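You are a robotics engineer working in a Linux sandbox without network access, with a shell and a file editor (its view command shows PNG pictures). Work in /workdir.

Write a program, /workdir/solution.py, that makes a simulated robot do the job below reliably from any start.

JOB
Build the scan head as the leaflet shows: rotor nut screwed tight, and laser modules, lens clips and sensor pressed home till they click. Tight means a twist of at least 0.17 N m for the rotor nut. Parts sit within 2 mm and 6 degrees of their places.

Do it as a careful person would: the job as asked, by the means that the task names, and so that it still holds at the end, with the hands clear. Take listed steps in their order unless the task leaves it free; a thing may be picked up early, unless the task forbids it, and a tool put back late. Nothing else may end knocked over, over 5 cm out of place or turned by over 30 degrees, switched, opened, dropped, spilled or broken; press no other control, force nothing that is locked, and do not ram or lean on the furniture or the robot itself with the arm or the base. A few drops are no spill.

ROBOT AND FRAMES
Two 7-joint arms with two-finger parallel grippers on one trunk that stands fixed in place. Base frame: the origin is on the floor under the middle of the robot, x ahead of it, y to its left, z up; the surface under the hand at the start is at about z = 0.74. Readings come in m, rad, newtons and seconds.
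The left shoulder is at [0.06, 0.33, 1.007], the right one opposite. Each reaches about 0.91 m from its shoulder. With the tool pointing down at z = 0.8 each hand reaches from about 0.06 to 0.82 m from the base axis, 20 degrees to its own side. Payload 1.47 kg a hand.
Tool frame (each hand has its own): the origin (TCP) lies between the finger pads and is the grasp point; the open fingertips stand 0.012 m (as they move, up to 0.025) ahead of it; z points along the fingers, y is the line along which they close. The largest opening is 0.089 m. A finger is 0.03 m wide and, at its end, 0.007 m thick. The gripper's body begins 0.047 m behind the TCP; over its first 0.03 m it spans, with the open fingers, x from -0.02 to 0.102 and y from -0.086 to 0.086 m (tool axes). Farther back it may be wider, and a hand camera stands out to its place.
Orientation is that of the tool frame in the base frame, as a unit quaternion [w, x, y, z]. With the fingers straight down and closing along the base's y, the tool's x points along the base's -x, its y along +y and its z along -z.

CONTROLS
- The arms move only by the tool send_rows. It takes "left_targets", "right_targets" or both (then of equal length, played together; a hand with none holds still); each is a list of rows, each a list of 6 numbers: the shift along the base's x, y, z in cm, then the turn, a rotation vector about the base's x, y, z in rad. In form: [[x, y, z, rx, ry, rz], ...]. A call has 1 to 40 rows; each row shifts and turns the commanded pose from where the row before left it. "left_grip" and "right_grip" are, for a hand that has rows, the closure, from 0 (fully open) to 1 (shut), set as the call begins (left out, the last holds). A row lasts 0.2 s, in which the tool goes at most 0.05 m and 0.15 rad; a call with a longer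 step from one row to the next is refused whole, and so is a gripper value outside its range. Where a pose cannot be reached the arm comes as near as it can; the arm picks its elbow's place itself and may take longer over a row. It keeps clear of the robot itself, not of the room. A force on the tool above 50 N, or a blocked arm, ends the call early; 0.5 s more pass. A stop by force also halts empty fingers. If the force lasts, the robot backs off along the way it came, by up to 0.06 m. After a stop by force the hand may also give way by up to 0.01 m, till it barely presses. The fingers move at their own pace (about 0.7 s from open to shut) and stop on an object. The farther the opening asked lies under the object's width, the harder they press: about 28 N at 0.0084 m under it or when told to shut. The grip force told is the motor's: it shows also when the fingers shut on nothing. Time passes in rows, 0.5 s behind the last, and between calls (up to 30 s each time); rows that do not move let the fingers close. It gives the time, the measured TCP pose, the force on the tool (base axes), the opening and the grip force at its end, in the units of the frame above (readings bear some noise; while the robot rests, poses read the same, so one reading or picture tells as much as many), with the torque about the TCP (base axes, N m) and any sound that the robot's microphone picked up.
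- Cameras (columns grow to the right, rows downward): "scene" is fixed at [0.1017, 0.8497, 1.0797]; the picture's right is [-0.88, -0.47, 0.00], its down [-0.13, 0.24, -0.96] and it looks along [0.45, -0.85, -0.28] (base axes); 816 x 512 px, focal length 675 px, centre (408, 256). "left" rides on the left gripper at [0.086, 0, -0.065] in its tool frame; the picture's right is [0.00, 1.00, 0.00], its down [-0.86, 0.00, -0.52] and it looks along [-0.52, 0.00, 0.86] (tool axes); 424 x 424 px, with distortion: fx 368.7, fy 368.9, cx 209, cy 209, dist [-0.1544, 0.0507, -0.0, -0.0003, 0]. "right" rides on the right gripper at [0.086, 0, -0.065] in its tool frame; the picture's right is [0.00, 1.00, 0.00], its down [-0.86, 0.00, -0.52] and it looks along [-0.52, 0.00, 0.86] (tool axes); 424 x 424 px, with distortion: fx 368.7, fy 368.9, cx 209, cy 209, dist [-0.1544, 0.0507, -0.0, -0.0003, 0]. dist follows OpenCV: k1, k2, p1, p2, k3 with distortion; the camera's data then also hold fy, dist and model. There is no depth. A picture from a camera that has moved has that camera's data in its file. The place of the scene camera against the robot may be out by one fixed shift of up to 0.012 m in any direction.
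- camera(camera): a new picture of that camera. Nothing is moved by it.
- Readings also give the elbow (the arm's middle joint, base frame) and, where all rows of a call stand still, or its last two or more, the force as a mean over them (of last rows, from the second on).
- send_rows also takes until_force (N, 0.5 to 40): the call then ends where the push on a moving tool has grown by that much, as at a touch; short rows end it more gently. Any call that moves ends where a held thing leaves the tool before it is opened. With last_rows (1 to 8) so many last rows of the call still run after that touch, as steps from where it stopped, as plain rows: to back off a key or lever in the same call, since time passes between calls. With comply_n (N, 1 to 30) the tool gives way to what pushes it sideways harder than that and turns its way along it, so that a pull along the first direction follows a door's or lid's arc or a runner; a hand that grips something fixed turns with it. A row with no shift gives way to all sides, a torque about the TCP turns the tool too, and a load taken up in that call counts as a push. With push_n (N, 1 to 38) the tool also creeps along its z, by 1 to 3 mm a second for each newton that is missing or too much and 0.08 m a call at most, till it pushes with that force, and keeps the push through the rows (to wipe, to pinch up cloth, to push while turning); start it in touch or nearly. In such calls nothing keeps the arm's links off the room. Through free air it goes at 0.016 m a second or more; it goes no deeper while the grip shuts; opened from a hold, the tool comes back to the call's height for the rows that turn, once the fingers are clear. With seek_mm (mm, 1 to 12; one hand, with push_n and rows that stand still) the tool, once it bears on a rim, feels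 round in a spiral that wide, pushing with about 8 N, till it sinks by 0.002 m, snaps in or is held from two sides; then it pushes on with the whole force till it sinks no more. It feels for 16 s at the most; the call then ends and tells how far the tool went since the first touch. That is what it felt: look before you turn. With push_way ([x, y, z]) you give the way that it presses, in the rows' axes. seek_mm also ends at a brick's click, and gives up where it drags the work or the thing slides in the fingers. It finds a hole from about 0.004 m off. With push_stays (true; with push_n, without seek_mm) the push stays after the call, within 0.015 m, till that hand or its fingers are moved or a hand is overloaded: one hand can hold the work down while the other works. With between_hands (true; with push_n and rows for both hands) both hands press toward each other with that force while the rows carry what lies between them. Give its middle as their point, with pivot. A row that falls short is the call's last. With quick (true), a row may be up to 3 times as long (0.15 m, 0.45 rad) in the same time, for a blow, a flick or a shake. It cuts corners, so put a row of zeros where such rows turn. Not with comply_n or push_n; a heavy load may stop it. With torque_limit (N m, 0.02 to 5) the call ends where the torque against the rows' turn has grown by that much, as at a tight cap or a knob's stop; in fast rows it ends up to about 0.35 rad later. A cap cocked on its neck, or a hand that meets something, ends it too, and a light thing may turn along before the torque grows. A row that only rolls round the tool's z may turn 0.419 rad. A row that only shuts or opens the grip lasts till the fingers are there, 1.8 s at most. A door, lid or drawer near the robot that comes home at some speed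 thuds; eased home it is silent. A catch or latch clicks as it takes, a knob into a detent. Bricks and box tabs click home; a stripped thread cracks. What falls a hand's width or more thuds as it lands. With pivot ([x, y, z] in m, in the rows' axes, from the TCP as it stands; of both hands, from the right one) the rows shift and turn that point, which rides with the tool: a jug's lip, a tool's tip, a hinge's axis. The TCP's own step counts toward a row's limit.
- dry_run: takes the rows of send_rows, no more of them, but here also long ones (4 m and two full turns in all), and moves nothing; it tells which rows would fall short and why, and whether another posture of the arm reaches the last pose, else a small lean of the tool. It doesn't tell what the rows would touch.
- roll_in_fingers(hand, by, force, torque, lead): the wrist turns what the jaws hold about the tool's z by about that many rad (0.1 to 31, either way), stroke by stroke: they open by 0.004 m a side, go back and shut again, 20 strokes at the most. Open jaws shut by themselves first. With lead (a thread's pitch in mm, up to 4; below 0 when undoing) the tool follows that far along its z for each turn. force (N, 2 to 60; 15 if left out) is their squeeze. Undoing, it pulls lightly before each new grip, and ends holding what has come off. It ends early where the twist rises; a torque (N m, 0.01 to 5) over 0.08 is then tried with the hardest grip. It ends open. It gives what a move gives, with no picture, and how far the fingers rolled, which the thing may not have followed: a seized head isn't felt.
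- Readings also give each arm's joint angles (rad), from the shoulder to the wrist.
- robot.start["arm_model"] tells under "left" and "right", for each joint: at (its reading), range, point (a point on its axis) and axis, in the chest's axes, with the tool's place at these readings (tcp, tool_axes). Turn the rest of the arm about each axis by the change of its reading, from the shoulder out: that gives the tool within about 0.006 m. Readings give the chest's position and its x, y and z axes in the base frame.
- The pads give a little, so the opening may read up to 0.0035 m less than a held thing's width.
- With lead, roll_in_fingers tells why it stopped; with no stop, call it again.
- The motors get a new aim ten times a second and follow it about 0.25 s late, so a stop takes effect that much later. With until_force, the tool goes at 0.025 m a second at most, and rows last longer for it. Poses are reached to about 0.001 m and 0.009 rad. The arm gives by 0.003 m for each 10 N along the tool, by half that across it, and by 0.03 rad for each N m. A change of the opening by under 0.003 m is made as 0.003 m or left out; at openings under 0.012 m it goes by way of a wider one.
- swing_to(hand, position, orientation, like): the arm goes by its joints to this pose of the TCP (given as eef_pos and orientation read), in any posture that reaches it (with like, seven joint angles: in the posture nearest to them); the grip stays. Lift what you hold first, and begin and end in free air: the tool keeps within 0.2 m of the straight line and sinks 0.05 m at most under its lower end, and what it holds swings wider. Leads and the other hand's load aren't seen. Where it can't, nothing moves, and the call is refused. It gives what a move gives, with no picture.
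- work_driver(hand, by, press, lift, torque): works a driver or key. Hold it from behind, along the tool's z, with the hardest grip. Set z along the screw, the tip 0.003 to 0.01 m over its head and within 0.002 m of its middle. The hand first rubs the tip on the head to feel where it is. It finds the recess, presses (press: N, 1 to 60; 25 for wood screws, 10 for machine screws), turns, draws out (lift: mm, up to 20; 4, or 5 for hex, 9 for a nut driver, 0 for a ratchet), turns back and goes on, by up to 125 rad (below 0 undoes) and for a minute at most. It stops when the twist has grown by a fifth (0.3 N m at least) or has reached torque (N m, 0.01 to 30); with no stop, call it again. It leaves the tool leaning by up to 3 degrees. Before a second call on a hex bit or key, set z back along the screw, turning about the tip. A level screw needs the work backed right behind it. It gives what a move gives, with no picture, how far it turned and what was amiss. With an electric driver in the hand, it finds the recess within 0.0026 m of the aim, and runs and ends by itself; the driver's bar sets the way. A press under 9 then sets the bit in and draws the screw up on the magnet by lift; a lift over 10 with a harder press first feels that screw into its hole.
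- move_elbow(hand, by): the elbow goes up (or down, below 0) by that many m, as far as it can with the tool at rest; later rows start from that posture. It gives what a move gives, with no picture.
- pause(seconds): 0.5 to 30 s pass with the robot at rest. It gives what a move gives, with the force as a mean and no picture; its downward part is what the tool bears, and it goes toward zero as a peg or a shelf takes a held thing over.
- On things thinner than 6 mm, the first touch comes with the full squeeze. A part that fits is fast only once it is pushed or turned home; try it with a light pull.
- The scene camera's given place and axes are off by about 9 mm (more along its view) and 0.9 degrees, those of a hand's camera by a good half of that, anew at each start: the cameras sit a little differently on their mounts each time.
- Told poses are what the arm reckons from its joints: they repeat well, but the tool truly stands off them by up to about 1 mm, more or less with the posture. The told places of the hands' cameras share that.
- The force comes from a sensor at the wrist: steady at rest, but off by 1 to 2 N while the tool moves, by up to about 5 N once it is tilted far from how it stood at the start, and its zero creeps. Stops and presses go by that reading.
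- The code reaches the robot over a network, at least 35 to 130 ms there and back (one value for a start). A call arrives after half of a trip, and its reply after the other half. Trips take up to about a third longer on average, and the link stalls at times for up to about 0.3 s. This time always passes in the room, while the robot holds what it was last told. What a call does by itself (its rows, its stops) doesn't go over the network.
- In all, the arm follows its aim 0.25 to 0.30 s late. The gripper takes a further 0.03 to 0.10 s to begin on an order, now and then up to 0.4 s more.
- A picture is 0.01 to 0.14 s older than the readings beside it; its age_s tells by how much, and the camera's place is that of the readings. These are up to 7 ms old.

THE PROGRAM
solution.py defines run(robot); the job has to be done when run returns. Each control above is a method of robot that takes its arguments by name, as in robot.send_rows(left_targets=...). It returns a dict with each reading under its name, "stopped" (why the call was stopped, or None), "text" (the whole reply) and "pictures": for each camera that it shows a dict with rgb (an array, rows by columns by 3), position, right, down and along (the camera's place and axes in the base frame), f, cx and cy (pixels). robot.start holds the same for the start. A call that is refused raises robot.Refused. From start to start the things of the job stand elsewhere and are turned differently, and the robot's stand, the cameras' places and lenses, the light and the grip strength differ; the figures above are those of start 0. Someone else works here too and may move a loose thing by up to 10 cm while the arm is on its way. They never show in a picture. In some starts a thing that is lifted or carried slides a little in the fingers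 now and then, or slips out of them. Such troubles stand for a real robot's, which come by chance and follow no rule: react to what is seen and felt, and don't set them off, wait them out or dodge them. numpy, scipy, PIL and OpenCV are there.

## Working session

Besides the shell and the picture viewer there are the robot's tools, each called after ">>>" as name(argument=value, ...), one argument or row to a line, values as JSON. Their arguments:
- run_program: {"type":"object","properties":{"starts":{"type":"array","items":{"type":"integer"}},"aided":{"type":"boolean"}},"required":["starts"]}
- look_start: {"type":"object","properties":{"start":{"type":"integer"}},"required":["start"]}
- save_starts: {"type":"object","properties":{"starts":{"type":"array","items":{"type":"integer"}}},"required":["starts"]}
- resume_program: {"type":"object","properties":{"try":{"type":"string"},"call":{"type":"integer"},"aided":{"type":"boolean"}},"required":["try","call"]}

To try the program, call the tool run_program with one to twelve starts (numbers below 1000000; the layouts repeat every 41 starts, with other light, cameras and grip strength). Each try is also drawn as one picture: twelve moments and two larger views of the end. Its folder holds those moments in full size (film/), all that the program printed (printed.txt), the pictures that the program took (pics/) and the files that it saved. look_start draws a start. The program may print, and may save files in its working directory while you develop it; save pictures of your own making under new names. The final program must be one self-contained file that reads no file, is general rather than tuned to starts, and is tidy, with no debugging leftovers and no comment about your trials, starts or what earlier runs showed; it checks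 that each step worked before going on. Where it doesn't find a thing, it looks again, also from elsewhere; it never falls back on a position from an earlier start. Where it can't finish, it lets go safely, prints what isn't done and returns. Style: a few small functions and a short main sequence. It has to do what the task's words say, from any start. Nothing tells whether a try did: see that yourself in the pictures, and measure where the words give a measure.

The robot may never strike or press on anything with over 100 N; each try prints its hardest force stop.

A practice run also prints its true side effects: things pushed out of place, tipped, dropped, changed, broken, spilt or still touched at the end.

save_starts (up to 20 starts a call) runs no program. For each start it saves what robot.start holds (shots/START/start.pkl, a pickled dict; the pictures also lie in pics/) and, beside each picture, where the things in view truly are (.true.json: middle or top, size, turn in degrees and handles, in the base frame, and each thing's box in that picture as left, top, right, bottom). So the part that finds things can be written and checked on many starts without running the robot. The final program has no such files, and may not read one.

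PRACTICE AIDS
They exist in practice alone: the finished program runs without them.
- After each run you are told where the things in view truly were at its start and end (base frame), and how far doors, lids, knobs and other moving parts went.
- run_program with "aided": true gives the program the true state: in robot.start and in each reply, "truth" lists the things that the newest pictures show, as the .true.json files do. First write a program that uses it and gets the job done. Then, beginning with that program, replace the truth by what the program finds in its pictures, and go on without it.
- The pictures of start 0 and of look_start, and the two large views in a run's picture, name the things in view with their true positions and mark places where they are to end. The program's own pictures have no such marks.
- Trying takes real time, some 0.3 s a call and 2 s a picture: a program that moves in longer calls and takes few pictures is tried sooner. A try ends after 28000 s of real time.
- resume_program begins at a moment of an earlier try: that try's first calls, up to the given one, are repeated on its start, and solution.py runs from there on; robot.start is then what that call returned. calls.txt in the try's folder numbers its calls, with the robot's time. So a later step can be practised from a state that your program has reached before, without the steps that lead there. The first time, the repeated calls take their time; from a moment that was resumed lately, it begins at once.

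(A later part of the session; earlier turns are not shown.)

```bash
cd /workdir; ls dev dev/src runs; wc -l dev/src/*.py dev/exp1.py
```

```text
dev:
env.sh
exp1.py
explib.py
fitfing.py
fitparts.py
fitplate.py
geo.py
layouts.pkl
layouts.py
mont.py
plate.pkl
src
v0.py

dev/src:
a_base.py
b_shapes.py
c_sight.py
d_arm.py

runs:
003_start5
004_start0
005_start0
006_start0
   73 dev/src/a_base.py
  188 dev/src/b_shapes.py
   95 dev/src/c_sight.py
  133 dev/src/d_arm.py
   47 dev/exp1.py
  536 total
```

```bash
cd /workdir; cat dev/src/a_base.py dev/src/b_shapes.py
```

```text
"""Builds the scan head: mirrors, collimators, lasers, rotor, long lens, clips and sensor.

Every part is found by fitting its shape to the hand cameras' pictures, stood upright if it
lies, lined up with its place by sight, and put in by feel. Poses are 4 x 4 matrices in the
base frame, in m; shapes are drawn in mm.
"""
from dataclasses import dataclass, field
from itertools import product

import cv2
import numpy as np
from numpy.linalg import inv, norm
from scipy.spatial.transform import Rotation

MM = 0.001
X, Y, Z = np.eye(3)


class Trouble(Exception):
    """A step did not work out."""


# ---------------------------------------------------------------- geometry

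def rot(vector):
    return Rotation.from_rotvec(vector).as_matrix()


def rotvec(matrix):
    return Rotation.from_matrix(matrix).as_rotvec()


def pose(position=(0, 0, 0), rotation=np.eye(3)):
    T = np.eye(4)
    T[:3, :3], T[:3, 3] = rotation, position
    return T


def spin(degrees):
    return pose(rotation=rot(Z * np.radians(degrees)))


def raised(T, height):
    return pose(Z * height) @ T


def apply(T, points):
    return points @ T[:3, :3].T + T[:3, 3]


def unit(v):
    return v / np.maximum(norm(v, axis=-1, keepdims=True), 1e-12)


def nudged(T, twist):
    """T shifted and turned about its own origin, both in the outer frame's axes."""
    return pose(T[:3, 3] + twist[:3], rot(twist[3:]) @ T[:3, :3])


def offset(A, B):
    """The twist that nudges B into A."""
    return np.r_[A[:3, 3] - B[:3, 3], rotvec(A[:3, :3] @ B[:3, :3].T)]


def align(a, b):
    """The least turn that takes the direction a to b."""
    axis = np.cross(a, b)
    return rot((unit(axis) if norm(axis) > 1e-9 else X) * np.arctan2(norm(axis), a @ b))


DOWN = np.diag([-1.0, 1.0, -1.0])
MOUNT = pose([0.086, 0, -0.065], rot(-Y * 0.5446) @ rot(Z * np.pi / 2))


# ---------------------------------------------------------------- shapes

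BENCH, PLATE, WHITE, BLACK, RED, METAL = range(6)
TONES = np.array([  # colour under the room's amber light: of a side, and of a top
    [(205, 88, 30), (205, 88, 30)], [(190, 80, 35), (255, 190, 95)],
    [(215, 105, 52), (250, 190, 95)], [(50, 12, 14), (85, 25, 22)],
    [(175, 8, 12), (250, 25, 45)], [(220, 115, 45), (220, 115, 45)]], float)
UPRIGHT = (0, 2, 1)  # axes for an outline that is drawn in x and z


def prism(outline, low, high, material, axes=(0, 1, 2)):
    """A convex piece: two rings of corners and a material."""
    rings = np.zeros((2, len(outline), 3))
    rings[..., axes[:2]] = outline
    rings[..., axes[2]] = [[low], [high]]
    return rings * MM, material


def mirrored(*right_half):
    """The outline that has these corners and their mirror images in x."""
    half = np.array(right_half, float)
    return np.vstack([half, half[::-1] * (-1, 1)])


def box(x0, x1, y0, y1, z0, z1, material=BLACK):
    return prism([(x0, y0), (x1, y0), (x1, y1), (x0, y1)], z0, z1, material)


def disc(radius, corners=20, at=(0, 0)):
    angles = np.arange(corners) * 2 * np.pi / corners
    return np.c_[np.cos(angles), np.sin(angles)] * radius + at


def grown(outline, by):
    along = unit(np.roll(outline, -1, 0) - outline)
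    out = np.c_[along[:, 1], -along[:, 0]]
    before = np.roll(out, 1, 0)
    return outline + by * (out + before) / (1 + (out * before).sum(1))[:, None]


def placed(pieces, T):
    return [(apply(T, rings), material) for rings, material in pieces]


def socket(outline):
    inner, outer = grown(outline, 0.43), grown(outline, 3.8)
    return [prism([inner[i - 1], outer[i - 1], outer[i], inner[i]], 0, 7, BLACK)
            for i in range(len(outline))]


class Model:
    """Convex pieces, kept as planes (to cast rays) and as points along their edges."""

    def __init__(self, pieces, spacing=1.5 * MM):
        most = max(rings.shape[1] for rings, _ in pieces) + 2
        self.planes = np.tile([0, 0, 0, 1.0], (len(pieces), most, 1))
        self.materials = np.array([material for _, material in pieces])
        self.middles = np.array([rings.mean((0, 1)) for rings, _ in pieces])
        self.radii = np.array([norm(r - r.mean((0, 1)), axis=2).max() for r, _ in pieces])
        self.corners = np.vstack([rings.reshape(-1, 3) for rings, _ in pieces])
        starts, ends = [], []
        for planes, middle, ((a, b), _) in zip(self.planes, self.middles, pieces):
            cap = np.cross(a[1] - a[0], a[2] - a[0])
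            normals = unit(np.vstack([np.cross(np.roll(a, -1, 0) - a, b - a), cap, cap]))
            on = np.vstack([a, a[0], b[0]])
            normals *= np.sign(((on - middle) * normals).sum(1))[:, None]
            planes[:len(on)] = np.c_[normals, (normals * on).sum(1)]
            starts += [a, b, a]
            ends += [np.roll(a, -1, 0), np.roll(b, -1, 0), b]
        starts, runs = np.vstack(starts), np.vstack(ends) - np.vstack(starts)
        counts = (norm(runs, axis=1) / spacing + 0.6).astype(int)
        edge = np.repeat(np.arange(len(runs)), counts)
        share = (np.arange(len(edge)) - (np.cumsum(counts) - counts)[edge] + 0.5) / counts[edge]
        self.points = starts[edge] + runs[edge] * share[:, None]
        self.tangents = unit(runs[edge])


MIRROR_FOOT = mirrored((14, -6), (8, 6))
COLLIMATOR_FOOT = mirrored((12, -6), (12, 6))
LASER_FOOT = mirrored((10, -20), (10, 10.5), (5, 20))
SENSOR_FOOT = mirrored((9, -9), (9, 3), (3, 9))
LENS_BULGE = mirrored(*[(27.8 * np.sqrt(1 - abs(y) / 5.05), np.sign(y) * 6.9 + y)
                        for y in (-4.98, -4.5, -3.5, -2, -1e-3, 1e-3, 2, 3.5, 4.5, 4.98)])
COLUMNS, SPINDLE, BENCH_LEVEL = (-135, -85, -35, 15), (105, 62), -14 * MM


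def seat(x, y, z=0, degrees=0):
    return pose(np.array([x, y, z]) * MM) @ spin(degrees)


@dataclass(eq=False)
class Kind:
    """A sort of part. Its frame stands in the middle of its foot, z up."""
    name: str
    pieces: list       # the body comes first
    seats: list        # its places on the plate
    folds: int         # how many turns about z look the same
    rests: list        # the directions that can be up when it lies loose, upright first
    grips: list        # lines to shut the fingers along, those good for fitting first
    fitting: int       # how many of the grips are good for fitting
    bare: float        # mm of its foot that the fingers leave free while fitting
    entry: float       # mm above its place at which it meets the rim or the shaft
    clicks: bool = False

    def __post_init__(self):
        self.model, self.rough = Model(self.pieces), Model(self.pieces, 2.5 * MM)
        self.material = self.pieces[0][1]
        self.body = np.vstack([r.reshape(-1, 3) for r, m in self.pieces if m == self.material])
        self.middle = (self.body.min(0) + self.body.max(0)) / 2
        self.radius = norm(self.body - self.middle, axis=1).max()

    def resting(self, up, x, y, level, degrees):
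        """Its pose on a level surface, with its middle over x, y."""
        R = rot(Z * np.radians(degrees)) @ align(up, Z)
        return pose([x, y, level - (self.body @ up).min()] - R @ self.middle * (1, 1, 0), R)


MIRROR = Kind("beam mirror", [
    prism(MIRROR_FOOT, 0, 34, WHITE), box(-10.9, 10.9, -5.1, -3.1, 34, 34.6),
    box(-10.4, 10.4, -6.7, -6, 10.7, 31.1), box(-8.9, 8.9, -6.8, -6, 12.2, 29.6, METAL),
    *[prism(disc(2.3, 8, (x, 24.5)), 6, 6.8, BLACK, UPRIGHT) for x in (-4, 4)]],
    [seat(x, 45, 0, 45) for x in COLUMNS], 1, [Z, -Z, Y, -Y], [Y, X, Z], 1, 17, 7)
COLLIMATOR = Kind("collimator lens", [
    prism(mirrored((12, 0), (12, 31), (11.2, 31.8)), -6, 6, BLACK, UPRIGHT),
    prism(disc(8.6, 16, (0, 22)), -6.2, 6.2, METAL, UPRIGHT),
    prism(disc(7, 16, (0, 22)), -6.3, 6.3, BLACK, UPRIGHT)],
    [seat(x, -10) for x in COLUMNS], 2, [Z, -Z, Y, X], [X, Y, Z], 2, 16, 7)
LASER = Kind("laser module", [
    prism(LASER_FOOT, 0, 30, RED), prism(disc(3.1, 10, (0, 22)), 20, 22.5, METAL, UPRIGHT),
    box(-7.9, 7.9, -15, 7, 30, 30.2, WHITE),
    prism([(-6.5, -6.6), (6.5, -6.6), (0, 5.5)], 30, 30.3, BLACK)],
    [seat(x, -70) for x in COLUMNS], 1, [Z, -Z, X, -X, Y], [X, Y, Z], 1, 14, 7, True)
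POLYGON = Kind("polygon mirror", [
    prism(disc(27, 8), 0, 12, METAL), prism(disc(19.6, 32), -0.1, 12.2, WHITE),
    prism(disc(4.6, 16), -0.2, 12.3, BLACK)],
    [seat(*SPINDLE, 13.5)], 8, [Z], [rot(Z * np.pi / 8 * k) @ X for k in (1, 3, 5, 7)], 4, 2, 32)
AROUND = [rot(Z * np.pi / 6 * k) @ X for k in range(6)]
RING = Kind("clamp ring", [prism(disc(13.1, 24), 0, 7.7, BLACK)],
            [seat(*SPINDLE, 25.5)], 12, [Z, X], AROUND + [Z], 6, 1.5, 20)
NUT = Kind("rotor nut", [prism(disc(11.7, 24), 0, 16, WHITE), prism(disc(4.5, 16), -0.1, 16.1, BLACK)],
           [seat(*SPINDLE, 33.5)], 12, [Z, X], AROUND + [Z], 6, 3, 12)
LENS = Kind("long scan lens", [box(-45, 45, -6.9, 6.9, 0, 26, WHITE), prism(LENS_BULGE, 0, 26, WHITE)],
            [seat(100, -22)], 2, [Z, Y], [Y, Z], 1, 9, 25.6)
CLIP = Kind("lens clip", [
    box(-7, 7, -15, 15, 13.9, 17.8, RED), box(-7, 7, -15, -11.7, 0, 13.9, RED),
    box(-7, 7, 11.7, 15, 0, 13.9, RED)],
    [seat(x, -22, 12.1) for x in (60, 140)], 2, [Z, -Z, X, Y], [Y, X], 1, 8, 13.5, True)
SENSOR = Kind("sensor", [
    prism(SENSOR_FOOT, 0, 30, WHITE), box(-1.7, 1.7, 9, 9.7, 13, 26),
    prism([(-4.8, -4.8), (4.8, -4.8), (0, 5.5)], 30, 30.3, BLACK)],
    [seat(143, -82)], 1, [Z, -Z, X, -X, Y], [X, Y, Z], 2, 14, 7, True)
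KINDS = [MIRROR, COLLIMATOR, LASER, POLYGON, RING, NUT, LENS, CLIP, SENSOR]  # the leaflet's order


def plate_model():
    pieces = [box(-164.2, 164.2, -104.2, 104.2, -14, 0, PLATE),
              prism(disc(19.9, 32, SPINDLE), 0, 13.4, BLACK), prism(disc(4, 12, SPINDLE), 13.4, 45.5, METAL)]
    for kind, foot in ((MIRROR, MIRROR_FOOT), (COLLIMATOR, COLLIMATOR_FOOT),
                       (LASER, LASER_FOOT), (SENSOR, SENSOR_FOOT)):
        for place in kind.seats:
            pieces += placed(socket(foot), place)
    bracket = [box(45.45, 50.3, -11.4, 11.4, 0, 25.6)]
    for s in (-1, 1):
        bracket += [box(29.7, 50.3, s * 7.3, s * 11.4, 0, 25.6),
                    *[box(x, x + 2.7, s * 11.4, s * 14.2, 0, 22.8) for x in (29.7, 47.6)]]
    return Model(pieces + placed(bracket, LENS.seats[0]) + placed(bracket, LENS.seats[0] @ spin(180)), 2 * MM)


BASE_PLATE = plate_model()


def fingertip(width):
    """How far ahead of the TCP the fingers end at this opening."""
    return np.sqrt(0.055 ** 2 - (width - 0.018) ** 2 / 4) - 0.030


def hand_pieces(width):
    """Boxes round the hand, in the tool frame; the fingers come first."""
    w, tip = width / MM / 2, fingertip(width) / MM
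    pieces = []
    for s in (-1, 1):
        pieces += [box(-16, 16, s * w, s * (w + 7.3), tip - 19, tip),
                   box(-16, 16, s * w, s * (w + 14), tip - 45, tip - 18)]
    return pieces + [box(-18, 18, -w - 24, w + 24, -60, tip - 40), box(-20, 20, -w - 42, w + 42, -100, tip - 54),
                     box(-38, 38, -54, 54, -150, -77), box(62, 103, -22, 22, -88, -47),
                     box(30, 80, -12, 12, -135, -62), box(-50, 50, -50, 50, -290, -150)]
```

```bash
cd /workdir; cat dev/src/c_sight.py dev/src/d_arm.py
```

```text
# ---------------------------------------------------------------- sight

def cast(eye, rays, scene):
    """The depth and the colour that each ray meets in a list of (model, pose)."""
    depth, colour = np.full(len(rays), np.inf), np.tile(TONES[BENCH, 0], (len(rays), 1))
    for model, T in scene:
        origin, ways = (eye - T[:3, 3]) @ T[:3, :3], rays @ T[:3, :3]
        to = model.middles - origin
        ray, piece = np.nonzero((ways @ to.T) ** 2 > (to * to).sum(1) - model.radii ** 2)
        if not len(ray):
            continue
        normals = model.planes[piece, :, :3]
        slope = (normals @ ways[ray, :, None])[..., 0] + 1e-12
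        t = (model.planes[..., 3] - model.planes[..., :3] @ origin)[piece] / slope
        entering = np.where(slope < 0, t, -np.inf)
        first, last = entering.max(1), np.where(slope > 0, t, np.inf).min(1)
        hit = np.flatnonzero((first > 0) & (first < np.minimum(last, depth[ray])))
        hit = hit[np.argsort(-first[hit])]
        up = np.clip(normals[hit, entering[hit].argmax(1)] @ T[2, :3], 0, 1)[:, None]
        tones = TONES[model.materials[piece[hit]]]
        depth[ray[hit]], colour[ray[hit]] = first[hit], tones[:, 0] * (1 - up) + tones[:, 1] * up
    return depth, colour


def sample(image, pixels, smooth=cv2.INTER_LINEAR):
    pixels = pixels.astype(np.float32)
    return cv2.remap(image, pixels[..., 0].copy(), pixels[..., 1].copy(), smooth)


class View:
    """A hand camera's picture, free of distortion, with the camera's pose T."""
    SIZE, CENTRE = 464, 231.5

    def __init__(self, picture, width, correction):
        self.f = f = picture["f"]
        lens = np.array([[f, 0, picture["cx"]], [0, picture["fy"], picture["cy"]], [0, 0, 1]])
        ideal = np.array([[f, 0, self.CENTRE], [0, f, self.CENTRE], [0, 0, 1]])
        source = cv2.initUndistortRectifyMap(lens, np.array(picture["dist"], float), None, ideal,
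                                             (self.SIZE, self.SIZE), cv2.CV_32FC2)[0]
        rgb = cv2.remap(picture["rgb"].astype(np.float32), source, None, cv2.INTER_CUBIC,
                        borderMode=cv2.BORDER_REPLICATE)
        self.rgb = cv2.GaussianBlur(rgb, (0, 0), 0.6)
        self.valid = ((source > 2) & (source < len(picture["rgb"]) - 3)).all(2).astype(np.uint8)
        axes = np.array([picture["right"], picture["down"], picture["along"]]).T
        self.told = pose(picture["position"], rot(rotvec(axes)))
        self.tool, self.T = self.told @ inv(MOUNT), self.told @ correction
        self.fingers = (Model(hand_pieces(width)[:4], 1), self.tool)
        for rings, _ in hand_pieces(width)[:4]:
            outline = cv2.convexHull(self.project(apply(self.tool, rings.reshape(-1, 3))).astype(np.int32))
            self.open = cv2.fillConvexPoly(getattr(self, "open", self.valid.copy()), outline, 0)

    @property
    def eye(self):
        return self.T[:3, 3]

    def project(self, points):
        seen = (points - self.eye) @ self.T[:3, :3]
        return seen[..., :2] / np.maximum(seen[..., 2:], 0.01) * self.f + self.CENTRE

    def shows(self, points, mask):
        """For each point, whether it falls on a set pixel of the mask."""
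        u, v = np.moveaxis(np.clip(self.project(points) + 0.5, 0, self.SIZE - 1).astype(int), -1, 0)
        return mask[v, u] > 0

    def edges(self, model, T, others):
        """Edge points that should show; their ways across the edge; the change of colour there."""
        points, tangents = apply(T, model.points), model.tangents @ T[:3, :3].T
        across = np.cross(unit(points - self.eye), tangents)
        keep = self.shows(points, self.valid) & (norm(across, axis=1) > 0.3)
        points, across = points[keep], unit(across[keep])
        rays = unit(points - self.eye) + across * np.array([-1.6, -0.03, 0.03, 1.6])[:, None, None] / self.f
        depth, colour = cast(self.eye, unit(rays).reshape(-1, 3), [(model, T), self.fingers, *others])
        steps = np.diff(colour.reshape(4, -1, 3), axis=0)
        before, step, after = norm(steps, axis=2)
        keep = abs(depth.reshape(4, -1)[1:3].min(0) - norm(points - self.eye, axis=1)) < 0.5 * MM
        keep &= (step > 45) & (np.maximum(before, after) < 0.45 * step)
        return points[keep], across[keep], steps[1, keep]

    def match(self, points, across, change, reach):
        """Looks across each edge for the real one: its distance and strength, and a slope in px/m."""
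        local, plane = (points - self.eye) @ self.T[:3, :3], across @ self.T[:3, :3]
        normal, size = unit(plane[:, :2]), norm(plane[:, :2], axis=1)
        steps = np.arange(-reach - 1, reach + 1.01, 0.5)
        line = self.project(points)[:, None] + normal[:, None] * steps[:, None]
        sideways = (normal[:, ::-1] * (1, -1))[:, None]
        profile = sum(sample(self.rgb, line + k * sideways, cv2.INTER_CUBIC) for k in (-1, 0, 1)) / 3
        rise = ((profile[:, 2:] - profile[:, :-2]) @ unit(change)[..., None])[..., 0]
        left, middle, right, steps = rise[:, :-2], rise[:, 1:-1], rise[:, 2:], steps[2:-2]
        peaks = middle * ((middle >= left) & (middle > right))
        best = np.arange(len(points)), (peaks * np.exp(-0.5 * (steps / reach) ** 2)).argmax(1)
        bend = np.minimum(left[best] + right[best] - 2 * middle[best], -1e-6)
        distance = steps[best[1]] + 0.5 * np.clip((left[best] - right[best]) / bend / 2, -1, 1)
        return distance, peaks[best], across * (self.f / local[:, 2] / size)[:, None]


# ---------------------------------------------------------------- arms

OPEN = 0.0888


def lean_and_yaw(T):
    lean = rotvec(align(-Z, T[:3, 2]))
    level = rot(-lean) @ T[:3, :3] @ DOWN
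    return lean, np.arctan2(level[1, 0], level[0, 0])


def line(start, goal, step=0.045, long_way=False):
    """Tool poses, one a row, on the straight way; the turn about z goes the short or the long way."""
    (lean0, yaw0), (lean1, yaw1) = lean_and_yaw(start), lean_and_yaw(goal)
    turn = (yaw1 - yaw0 + np.pi) % (2 * np.pi) - np.pi
    turn -= long_way * np.copysign(2 * np.pi, turn)
    shift = goal[:3, 3] - start[:3, 3]
    count = int(max(norm(shift) / step, np.hypot(norm(lean1 - lean0), turn) / 0.13)) + 1
    return [pose(start[:3, 3] + shift * t, rot(lean0 + (lean1 - lean0) * t) @ rot(Z * (yaw0 + turn * t)) @ DOWN)
            for t in np.arange(1, count + 1) / count]


class Arm:
    """One arm: its readings, its kinematics and its plain moves."""

    def __init__(self, robot, side):
        self.robot, self.side, self.reply = robot, side, robot.start
        model = robot.start["arm_model"][side]
        chest = pose(robot.start["chest position"], np.array(robot.start["chest axes"]).T)
        self.zero, self.limits = np.array(model["at"]), np.array(model["range"])
        self.pivots, self.axes = apply(chest, np.array(model["point"])), np.array(model["axis"]) @ chest[:3, :3].T
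        self.end = chest @ pose(model["tcp"], np.array(model["tool_axes"]).T)
        self.shoulder, self.aim, self.correction = self.pivots[0], self.tool, np.eye(4)

    def reading(self, name):
        return np.array(self.reply[f"{self.side}_{name}"])

    @property
    def tool(self):
        return pose(self.reading("eef_pos"), Rotation.from_quat(np.roll(self.reading("orientation"), -1)).as_matrix())

    @property
    def width(self):
        return float(self.reading("width"))

    def chain(self, joints):
        """For rows of joint angles: the tool's place and axes, the Jacobian and the joints' places."""
        turns = rot((self.axes * (joints - self.zero)[..., None]).reshape(-1, 3)).reshape(-1, 7, 3, 3)
        R, shift, pivots, axes = np.eye(3)[None].repeat(len(joints), 0), 0, [], []
        for i, (pivot, axis) in enumerate(zip(self.pivots, self.axes)):
            pivots.append(R @ pivot + shift)
            axes.append(R @ axis)
            R = R @ turns[:, i]
            shift = pivots[-1] - R @ pivot
        place, pivots, axes = R @ self.end[:3, 3] + shift, np.stack(pivots, 1), np.stack(axes, 1)
        jacobian = np.concatenate([np.cross(axes, place[:, None] - pivots), 0.2 * axes], 2)
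        return place, R @ self.end[:3, :3], jacobian, pivots

    def solve(self, joints, goals, rounds, ease=np.ones(7)):
        """Joint angles for these tool poses, from the given ones on, and whether they reach."""
        for _ in range(rounds):
            place, R, jacobian, _ = self.chain(joints)
            error = np.c_[goals[:, :3, 3] - place, 0.2 * rotvec(goals[:, :3, :3] @ R.transpose(0, 2, 1))]
            eased = jacobian * ease[:, None]
            step = (eased @ np.linalg.solve(jacobian.transpose(0, 2, 1) @ eased + 2e-4 * np.eye(6), error[..., None]))[..., 0]
            joints = joints + step / np.maximum(1, abs(step).max(1, keepdims=True) / 0.5)
        return joints, norm(error, axis=1) < 1.5 * MM

    def comfortable(self, joints, margin=0.1):
        """Whether postures keep off the joints' ends and off the stretched arm, with the elbow up."""
        pivots = self.chain(joints)[3]
        shoulder, elbow, wrist = pivots[:, 1], pivots[:, 3], pivots[:, 5]
        way = unit(wrist - shoulder)
        sideways = abs((unit(np.cross(way, elbow - shoulder)))[:, 2])
        free = np.minimum(joints - self.limits[:, 0], self.limits[:, 1] - joints).min(1) > margin
        return free & (sideways < 0.55) & (norm(wrist - shoulder, axis=1) < 0.652 - 0.1 * margin)

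    def postures(self, goals):
        """An elbow-up posture for each tool pose, and whether it is a good one."""
        goals = np.array(goals)
        out = goals[:, :3, 3] - 0.2 * goals[:, :3, 2] - self.shoulder
        joints = np.tile([0, 0.3, 0, 1.6, 0, 1.2, 0], (len(goals), 1))
        joints[:, 0] = np.arctan2(out[:, 1], out[:, 0]) * self.axes[0, 2]
        _, R, jacobian, _ = self.chain(joints)
        roll = R.transpose(0, 2, 1) @ goals[:, :3, :3]
        joints[:, 6] = np.arctan2(roll[:, 1, 0] - roll[:, 0, 1], roll[:, 0, 0] + roll[:, 1, 1])
        joints[:, 6] *= np.sign((jacobian[:, 6, 3:] * R[:, :, 2]).sum(1))
        joints, reached = self.solve(joints, goals, 16, np.array([1, 1, 0.01, 1, 1, 1, 1]))
        joints[:, 6] = (joints[:, 6] + np.pi) % (2 * np.pi) - np.pi
        return joints, reached & self.comfortable(joints, 0.15) & (abs(joints[:, 5]) > 0.25)

    def follows(self, path):
        """Whether rows along this path would keep the arm in a good posture."""
        joints, visited = self.reading("joint angles")[None], []
        for T in path:
            joints, reached = self.solve(joints, T[None], 4)
            if not reached[0]:
                return False
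            visited.append(joints[0])
        return self.comfortable(np.array(visited), 0.05).all()

    def send(self, path, width=None, **options):
        """Plays a path as rows. Returns why it was stopped, if it was."""
        if width is not None:
            options[f"{self.side}_grip"] = float(np.clip(1 - width / OPEN, 0, 1))
        for first in range(0, len(path), 40):
            rows = []
            for T in path[first:first + 40]:
                row = np.round(offset(T, self.aim) * [100, 100, 100, 1, 1, 1], 3)
                row[:3] = np.round(row[:3], 2)
                rows.append(row.tolist())
                self.aim = nudged(self.aim, row / [100, 100, 100, 1, 1, 1])
            self.reply = self.robot.send_rows(**{f"{self.side}_targets": rows}, **options)
            miss = offset(self.tool, self.aim)
            if self.reply["stopped"] or norm(miss[:3]) > 4 * MM or norm(miss[3:]) > 0.03:
                self.aim = self.tool
                return self.reply["stopped"] or "fell short"
        return None

    def move(self, goal, step=0.045, **options):
        return self.send(line(self.aim, goal, step), **options)

    def swing(self, goal, joints):
        self.reply = self.robot.swing_to(
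            hand=self.side, position=goal[:3, 3].tolist(), like=joints.tolist(),
            orientation=np.roll(Rotation.from_matrix(goal[:3, :3]).as_quat(), 1).tolist())
        self.aim = self.tool if self.reply["stopped"] else goal
        return self.reply["stopped"]

    def look(self):
        return View(self.robot.camera(camera=self.side)["pictures"][self.side], self.width, self.correction)
```

```bash
cd /workdir; cat dev/exp1.py; cat dev/env.sh; cat dev/mont.py
```

```text
import pickle,time
LOG=open('log.txt','w')
def log(*a): print(*a,file=LOG,flush=True)
SHOTS=[]
def shot(arm,tag):
    r=arm.robot.camera(camera=arm.side); p=dict(r['pictures'][arm.side]); p.update(tag=tag,hand=arm.side,width=arm.width,truth=r.get('truth')); SHOTS.append(p)
    return View(p,arm.width,arm.correction)
def find_plate(views):
    step=0.002; g=np.arange(-110,111)*step
    def band(a,w): return (a-cv2.GaussianBlur(a*w,(0,0),8)/np.maximum(cv2.GaussianBlur(w,(0,0),8),1e-3))*w
    Q=np.stack([*np.meshgrid(g,g,indexing='ij'),np.zeros((221,221))],-1).reshape(-1,3); eye=Z*5
    tpl=np.log(cast(eye,unit(Q-eye),[(BASE_PLATE,np.eye(4))])[1][:,1].reshape(221,221)+20).astype('f4'); tpl=band(cv2.GaussianBlur(tpl,(0,0),1),np.ones_like(tpl))
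    xs=np.arange(0.1,1.1,step); ys=np.arange(-0.7,0.7,step); P=np.stack([*np.meshgrid(xs,ys,indexing='ij'),np.full((len(xs),len(ys)),0.757)],-1)
    acc=sum(band(np.log(np.maximum(sample(v.rgb,v.project(P))[...,1],0)+20),v.shows(P,v.open).astype('f4')) for v in views); best=(-1,)
    for yaw in np.arange(-110,-69,2.):
        r=cv2.filter2D(acc,-1,cv2.warpAffine(tpl,cv2.getRotationMatrix2D((110,110),yaw,1),(221,221)),borderType=0); i=np.unravel_index(r.argmax(),r.shape)
        if r[i]>best[0]: best=(r[i],xs[i[0]],ys[i[1]],yaw)
    return pose([best[1],best[2],0.754])@spin(best[3])
def travel(arm,goal):
    for lw in (False,True):
        path=line(arm.aim,goal,long_way=lw)
        if len(path)<45 and arm.follows(path):
            st=arm.send(path); log('rows',arm.side,len(path),st,np.round(offset(arm.tool,goal)*1e3,1),arm.reading('joint angles'),arm.reply['clock']); return
    q,ok=arm.postures([goal])
    try: st=arm.swing(goal,q[0])
    except arm.robot.Refused as e: log('refused',e); return
    log('swing',arm.side,ok,st,np.round(offset(arm.tool,goal)*1e3,1),arm.reading('joint angles'),np.round(q[0]-arm.reading('joint angles'),2),arm.reply['clock'])
def aim_at(arm,target,dist,pitches,yaws=None):
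    C=[]
    for p in pitches:
        for y in (np.radians(np.arange(0,360,15)) if yaws is None else yaws):
            R=rot(Z*y)@rot(Y*p)@DOWN; cam=R@MOUNT[:3,:3]; C.append(pose(target-cam[:,2]*dist-R@MOUNT[:3,3],R))
    q,ok=arm.postures(C); cost=abs(q-arm.reading('joint angles')).max(1)+np.repeat(np.arange(len(pitches)),len(C)//len(pitches))*2+1e3*~ok
    if not ok.any(): log('no view',target); return False
    travel(arm,C[cost.argmin()]); return True
def run(robot):
    L,R=Arm(robot,'left'),Arm(robot,'right')
    plate=find_plate([View(robot.start['pictures'][a.side],a.width,a.correction) for a in (L,R)]); log(plate)
    park=lambda a:travel(a,pose([0.27,np.sign(a.shoulder[1])*0.58,1.05],rot(Z*-np.sign(a.shoulder[1])*0.9)@DOWN))
    park(R)
    for a,s in ((L,-1),(R,1)):
        for x,y in ((0.3,-0.07),(0.3,0.17),(0.03,0.19),(0.03,-0.08)):
            if aim_at(a,apply(plate,np.array([s*x,y,0])),0.34,[0.5,0.3]): shot(a,'survey')
        for k,p in enumerate((0.5,-0.1,0.2,-0.1)):
            if aim_at(a,apply(plate,np.array([s*0.05,-0.02,0])),0.22,[p,p/2],np.radians(k*90+np.arange(-30,31,15))): shot(a,'calib')
        a.move(raised(a.aim,0.1)); park(a)
    pickle.dump((plate,SHOTS),open('shots.pkl','wb'))
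export OPENBLAS_NUM_THREADS=1 MALLOC_TRIM_THRESHOLD_=1000000000 MALLOC_MMAP_THRESHOLD_=1000000000
import sys,pickle,numpy as np,cv2
from PIL import Image
def mont(ims,cols,out='/workdir/pics/a.png',scale=1.0,rot=False):
    ims=[cv2.resize(np.ascontiguousarray(i[::-1,::-1] if rot else i),None,fx=scale,fy=scale,interpolation=cv2.INTER_CUBIC if scale>1 else cv2.INTER_AREA) for i in ims]
    h=max(i.shape[0] for i in ims);w=max(i.shape[1] for i in ims)
    W=np.zeros((h*((len(ims)+cols-1)//cols),w*cols,3),np.uint8)
    for k,i in enumerate(ims):
        if i.ndim==2: i=np.dstack([i]*3)
        W[k//cols*h:k//cols*h+i.shape[0],k%cols*w:k%cols*w+i.shape[1]]=i
    Image.fromarray(W).save(out)
```

```bash
cd /workdir; cat dev/src/[a-d]_*.py dev/exp1.py > solution.py; ls runs/004_start0 runs/004_start0/pics | head -40
```

```text
runs/004_start0:
calls.txt
film
film.png
pics
printed.txt
shots.pkl
solution.py

runs/004_start0/pics:
000_left.json
000_left.png
000_right.json
000_right.png
000_scene.json
000_scene.png
002_right.json
002_right.png
004_right.json
004_right.png
007_right.json
007_right.png
009_right.json
009_right.png
011_right.json
011_right.png
014_right.json
014_right.png
016_right.json
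016_right.png
018_right.json
018_right.png
020_right.json
020_right.png
023_right.json
023_right.png
025_right.json
025_right.png
027_right.json
027_right.png
```

>>> run_program(
  starts=[0,1],
  aided=true,
)

```text
start 0: the program ran to its end; ended at 78 s after 38 calls; force stops 0; side effects: none; picture: runs/007_start0/film.png
truly, at the start (base frame, m): collimator lens middle [0.319, 0.276, 0.756], turned -169.0 degrees; beam mirror middle [0.499, 0.381, 0.757], turned 56.0 degrees; collimator lens middle [0.24, 0.176, 0.756], turned 94.0 degrees; beam mirror middle [0.588, 0.023, 0.757], turned -124.0 degrees; collimator lens middle [0.557, 0.19, 0.756], turned -3.0 degrees; beam mirror middle [0.578, 0.065, 0.757], turned 0.0 degrees; collimator lens middle [0.405, 0.356, 0.756], turned 149.0 degrees; beam mirror middle [0.605, 0.156, 0.757], turned 11.0 degrees; polygon mirror middle [0.289, -0.193, 0.746], turned -94.0 degrees; clamp ring middle [0.25, -0.026, 0.744], turned -175.0 degrees; long scan lens middle [0.394, -0.151, 0.753], turned -62.0 degrees; laser module middle [0.344, 0.348, 0.75], turned 34.0 degrees; laser module middle [0.702, 0.305, 0.75], turned -136.0 degrees; laser module middle [0.581, 0.262, 0.75], turned -44.0 degrees; laser module middle [0.258, 0.355, 0.75], turned -103.0 degrees; rotor nut middle [0.493, -0.135, 0.748], turned 56.0 degrees
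truly, at the end (base frame, m): collimator lens middle [0.319, 0.276, 0.756], turned -169.0 degrees; beam mirror middle [0.499, 0.381, 0.757], turned 56.0 degrees; collimator lens middle [0.24, 0.176, 0.756], turned 94.0 degrees; beam mirror middle [0.588, 0.023, 0.757], turned -124.0 degrees; collimator lens middle [0.557, 0.19, 0.756], turned -3.0 degrees; beam mirror middle [0.578, 0.065, 0.757], turned 0.0 degrees; collimator lens middle [0.405, 0.356, 0.756], turned 149.0 degrees; beam mirror middle [0.605, 0.156, 0.757], turned 11.0 degrees; polygon mirror middle [0.289, -0.193, 0.746], turned -94.0 degrees; clamp ring middle [0.25, -0.026, 0.744], turned -175.0 degrees; long scan lens middle [0.394, -0.151, 0.753], turned -62.0 degrees; laser module middle [0.344, 0.348, 0.75], turned 34.0 degrees; laser module middle [0.702, 0.305, 0.75], turned -136.0 degrees; laser module middle [0.581, 0.262, 0.75], turned -44.0 degrees; laser module middle [0.258, 0.355, 0.75], turned -103.0 degrees; rotor nut middle [0.493, -0.135, 0.748], turned 56.0 degrees

start 1: the program ran to its end; ended at 66 s after 37 calls; force stops 0; side effects: none; picture: runs/007_start1/film.png
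truly, at the start (base frame, m): collimator lens middle [0.413, 0.057, 0.756], turned 10.0 degrees; beam mirror middle [0.376, 0.171, 0.757], turned -20.0 degrees; collimator lens middle [0.714, -0.034, 0.756], turned -166.0 degrees; beam mirror middle [0.448, 0.1, 0.757], turned 153.0 degrees; collimator lens middle [0.689, -0.183, 0.756], turned 68.0 degrees; beam mirror middle [0.635, 0.183, 0.757], turned -98.0 degrees; collimator lens middle [0.752, 0.007, 0.756], turned -106.0 degrees; beam mirror middle [0.465, 0.155, 0.757], turned 116.0 degrees; polygon mirror middle [0.415, -0.387, 0.746], turned 61.0 degrees; clamp ring middle [0.405, -0.513, 0.744], turned -33.0 degrees; long scan lens middle [0.38, -0.113, 0.753], turned 113.0 degrees; laser module middle [0.561, 0.253, 0.75], turned 115.0 degrees; laser module middle [0.529, 0.111, 0.75], turned 130.0 degrees; laser module middle [0.661, 0.126, 0.75], turned -122.0 degrees; laser module middle [0.806, 0.253, 0.75], turned -4.0 degrees; rotor nut middle [0.651, -0.314, 0.748], turned -85.0 degrees
truly, at the end (base frame, m): collimator lens middle [0.413, 0.057, 0.756], turned 10.0 degrees; beam mirror middle [0.376, 0.171, 0.757], turned -20.0 degrees; collimator lens middle [0.714, -0.034, 0.756], turned -166.0 degrees; beam mirror middle [0.448, 0.1, 0.757], turned 153.0 degrees; collimator lens middle [0.689, -0.183, 0.756], turned 68.0 degrees; beam mirror middle [0.635, 0.183, 0.757], turned -98.0 degrees; collimator lens middle [0.752, 0.007, 0.756], turned -106.0 degrees; beam mirror middle [0.465, 0.155, 0.757], turned 116.0 degrees; polygon mirror middle [0.415, -0.387, 0.746], turned 61.0 degrees; clamp ring middle [0.405, -0.513, 0.744], turned -33.0 degrees; long scan lens middle [0.38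, -0.113, 0.753], turned 113.0 degrees; laser module middle [0.561, 0.253, 0.75], turned 115.0 degrees; laser module middle [0.529, 0.111, 0.75], turned 130.0 degrees; laser module middle [0.661, 0.126, 0.75], turned -122.0 degrees; laser module middle [0.806, 0.253, 0.75], turned -4.0 degrees; rotor nut middle [0.651, -0.314, 0.748], turned -85.0 degrees
```

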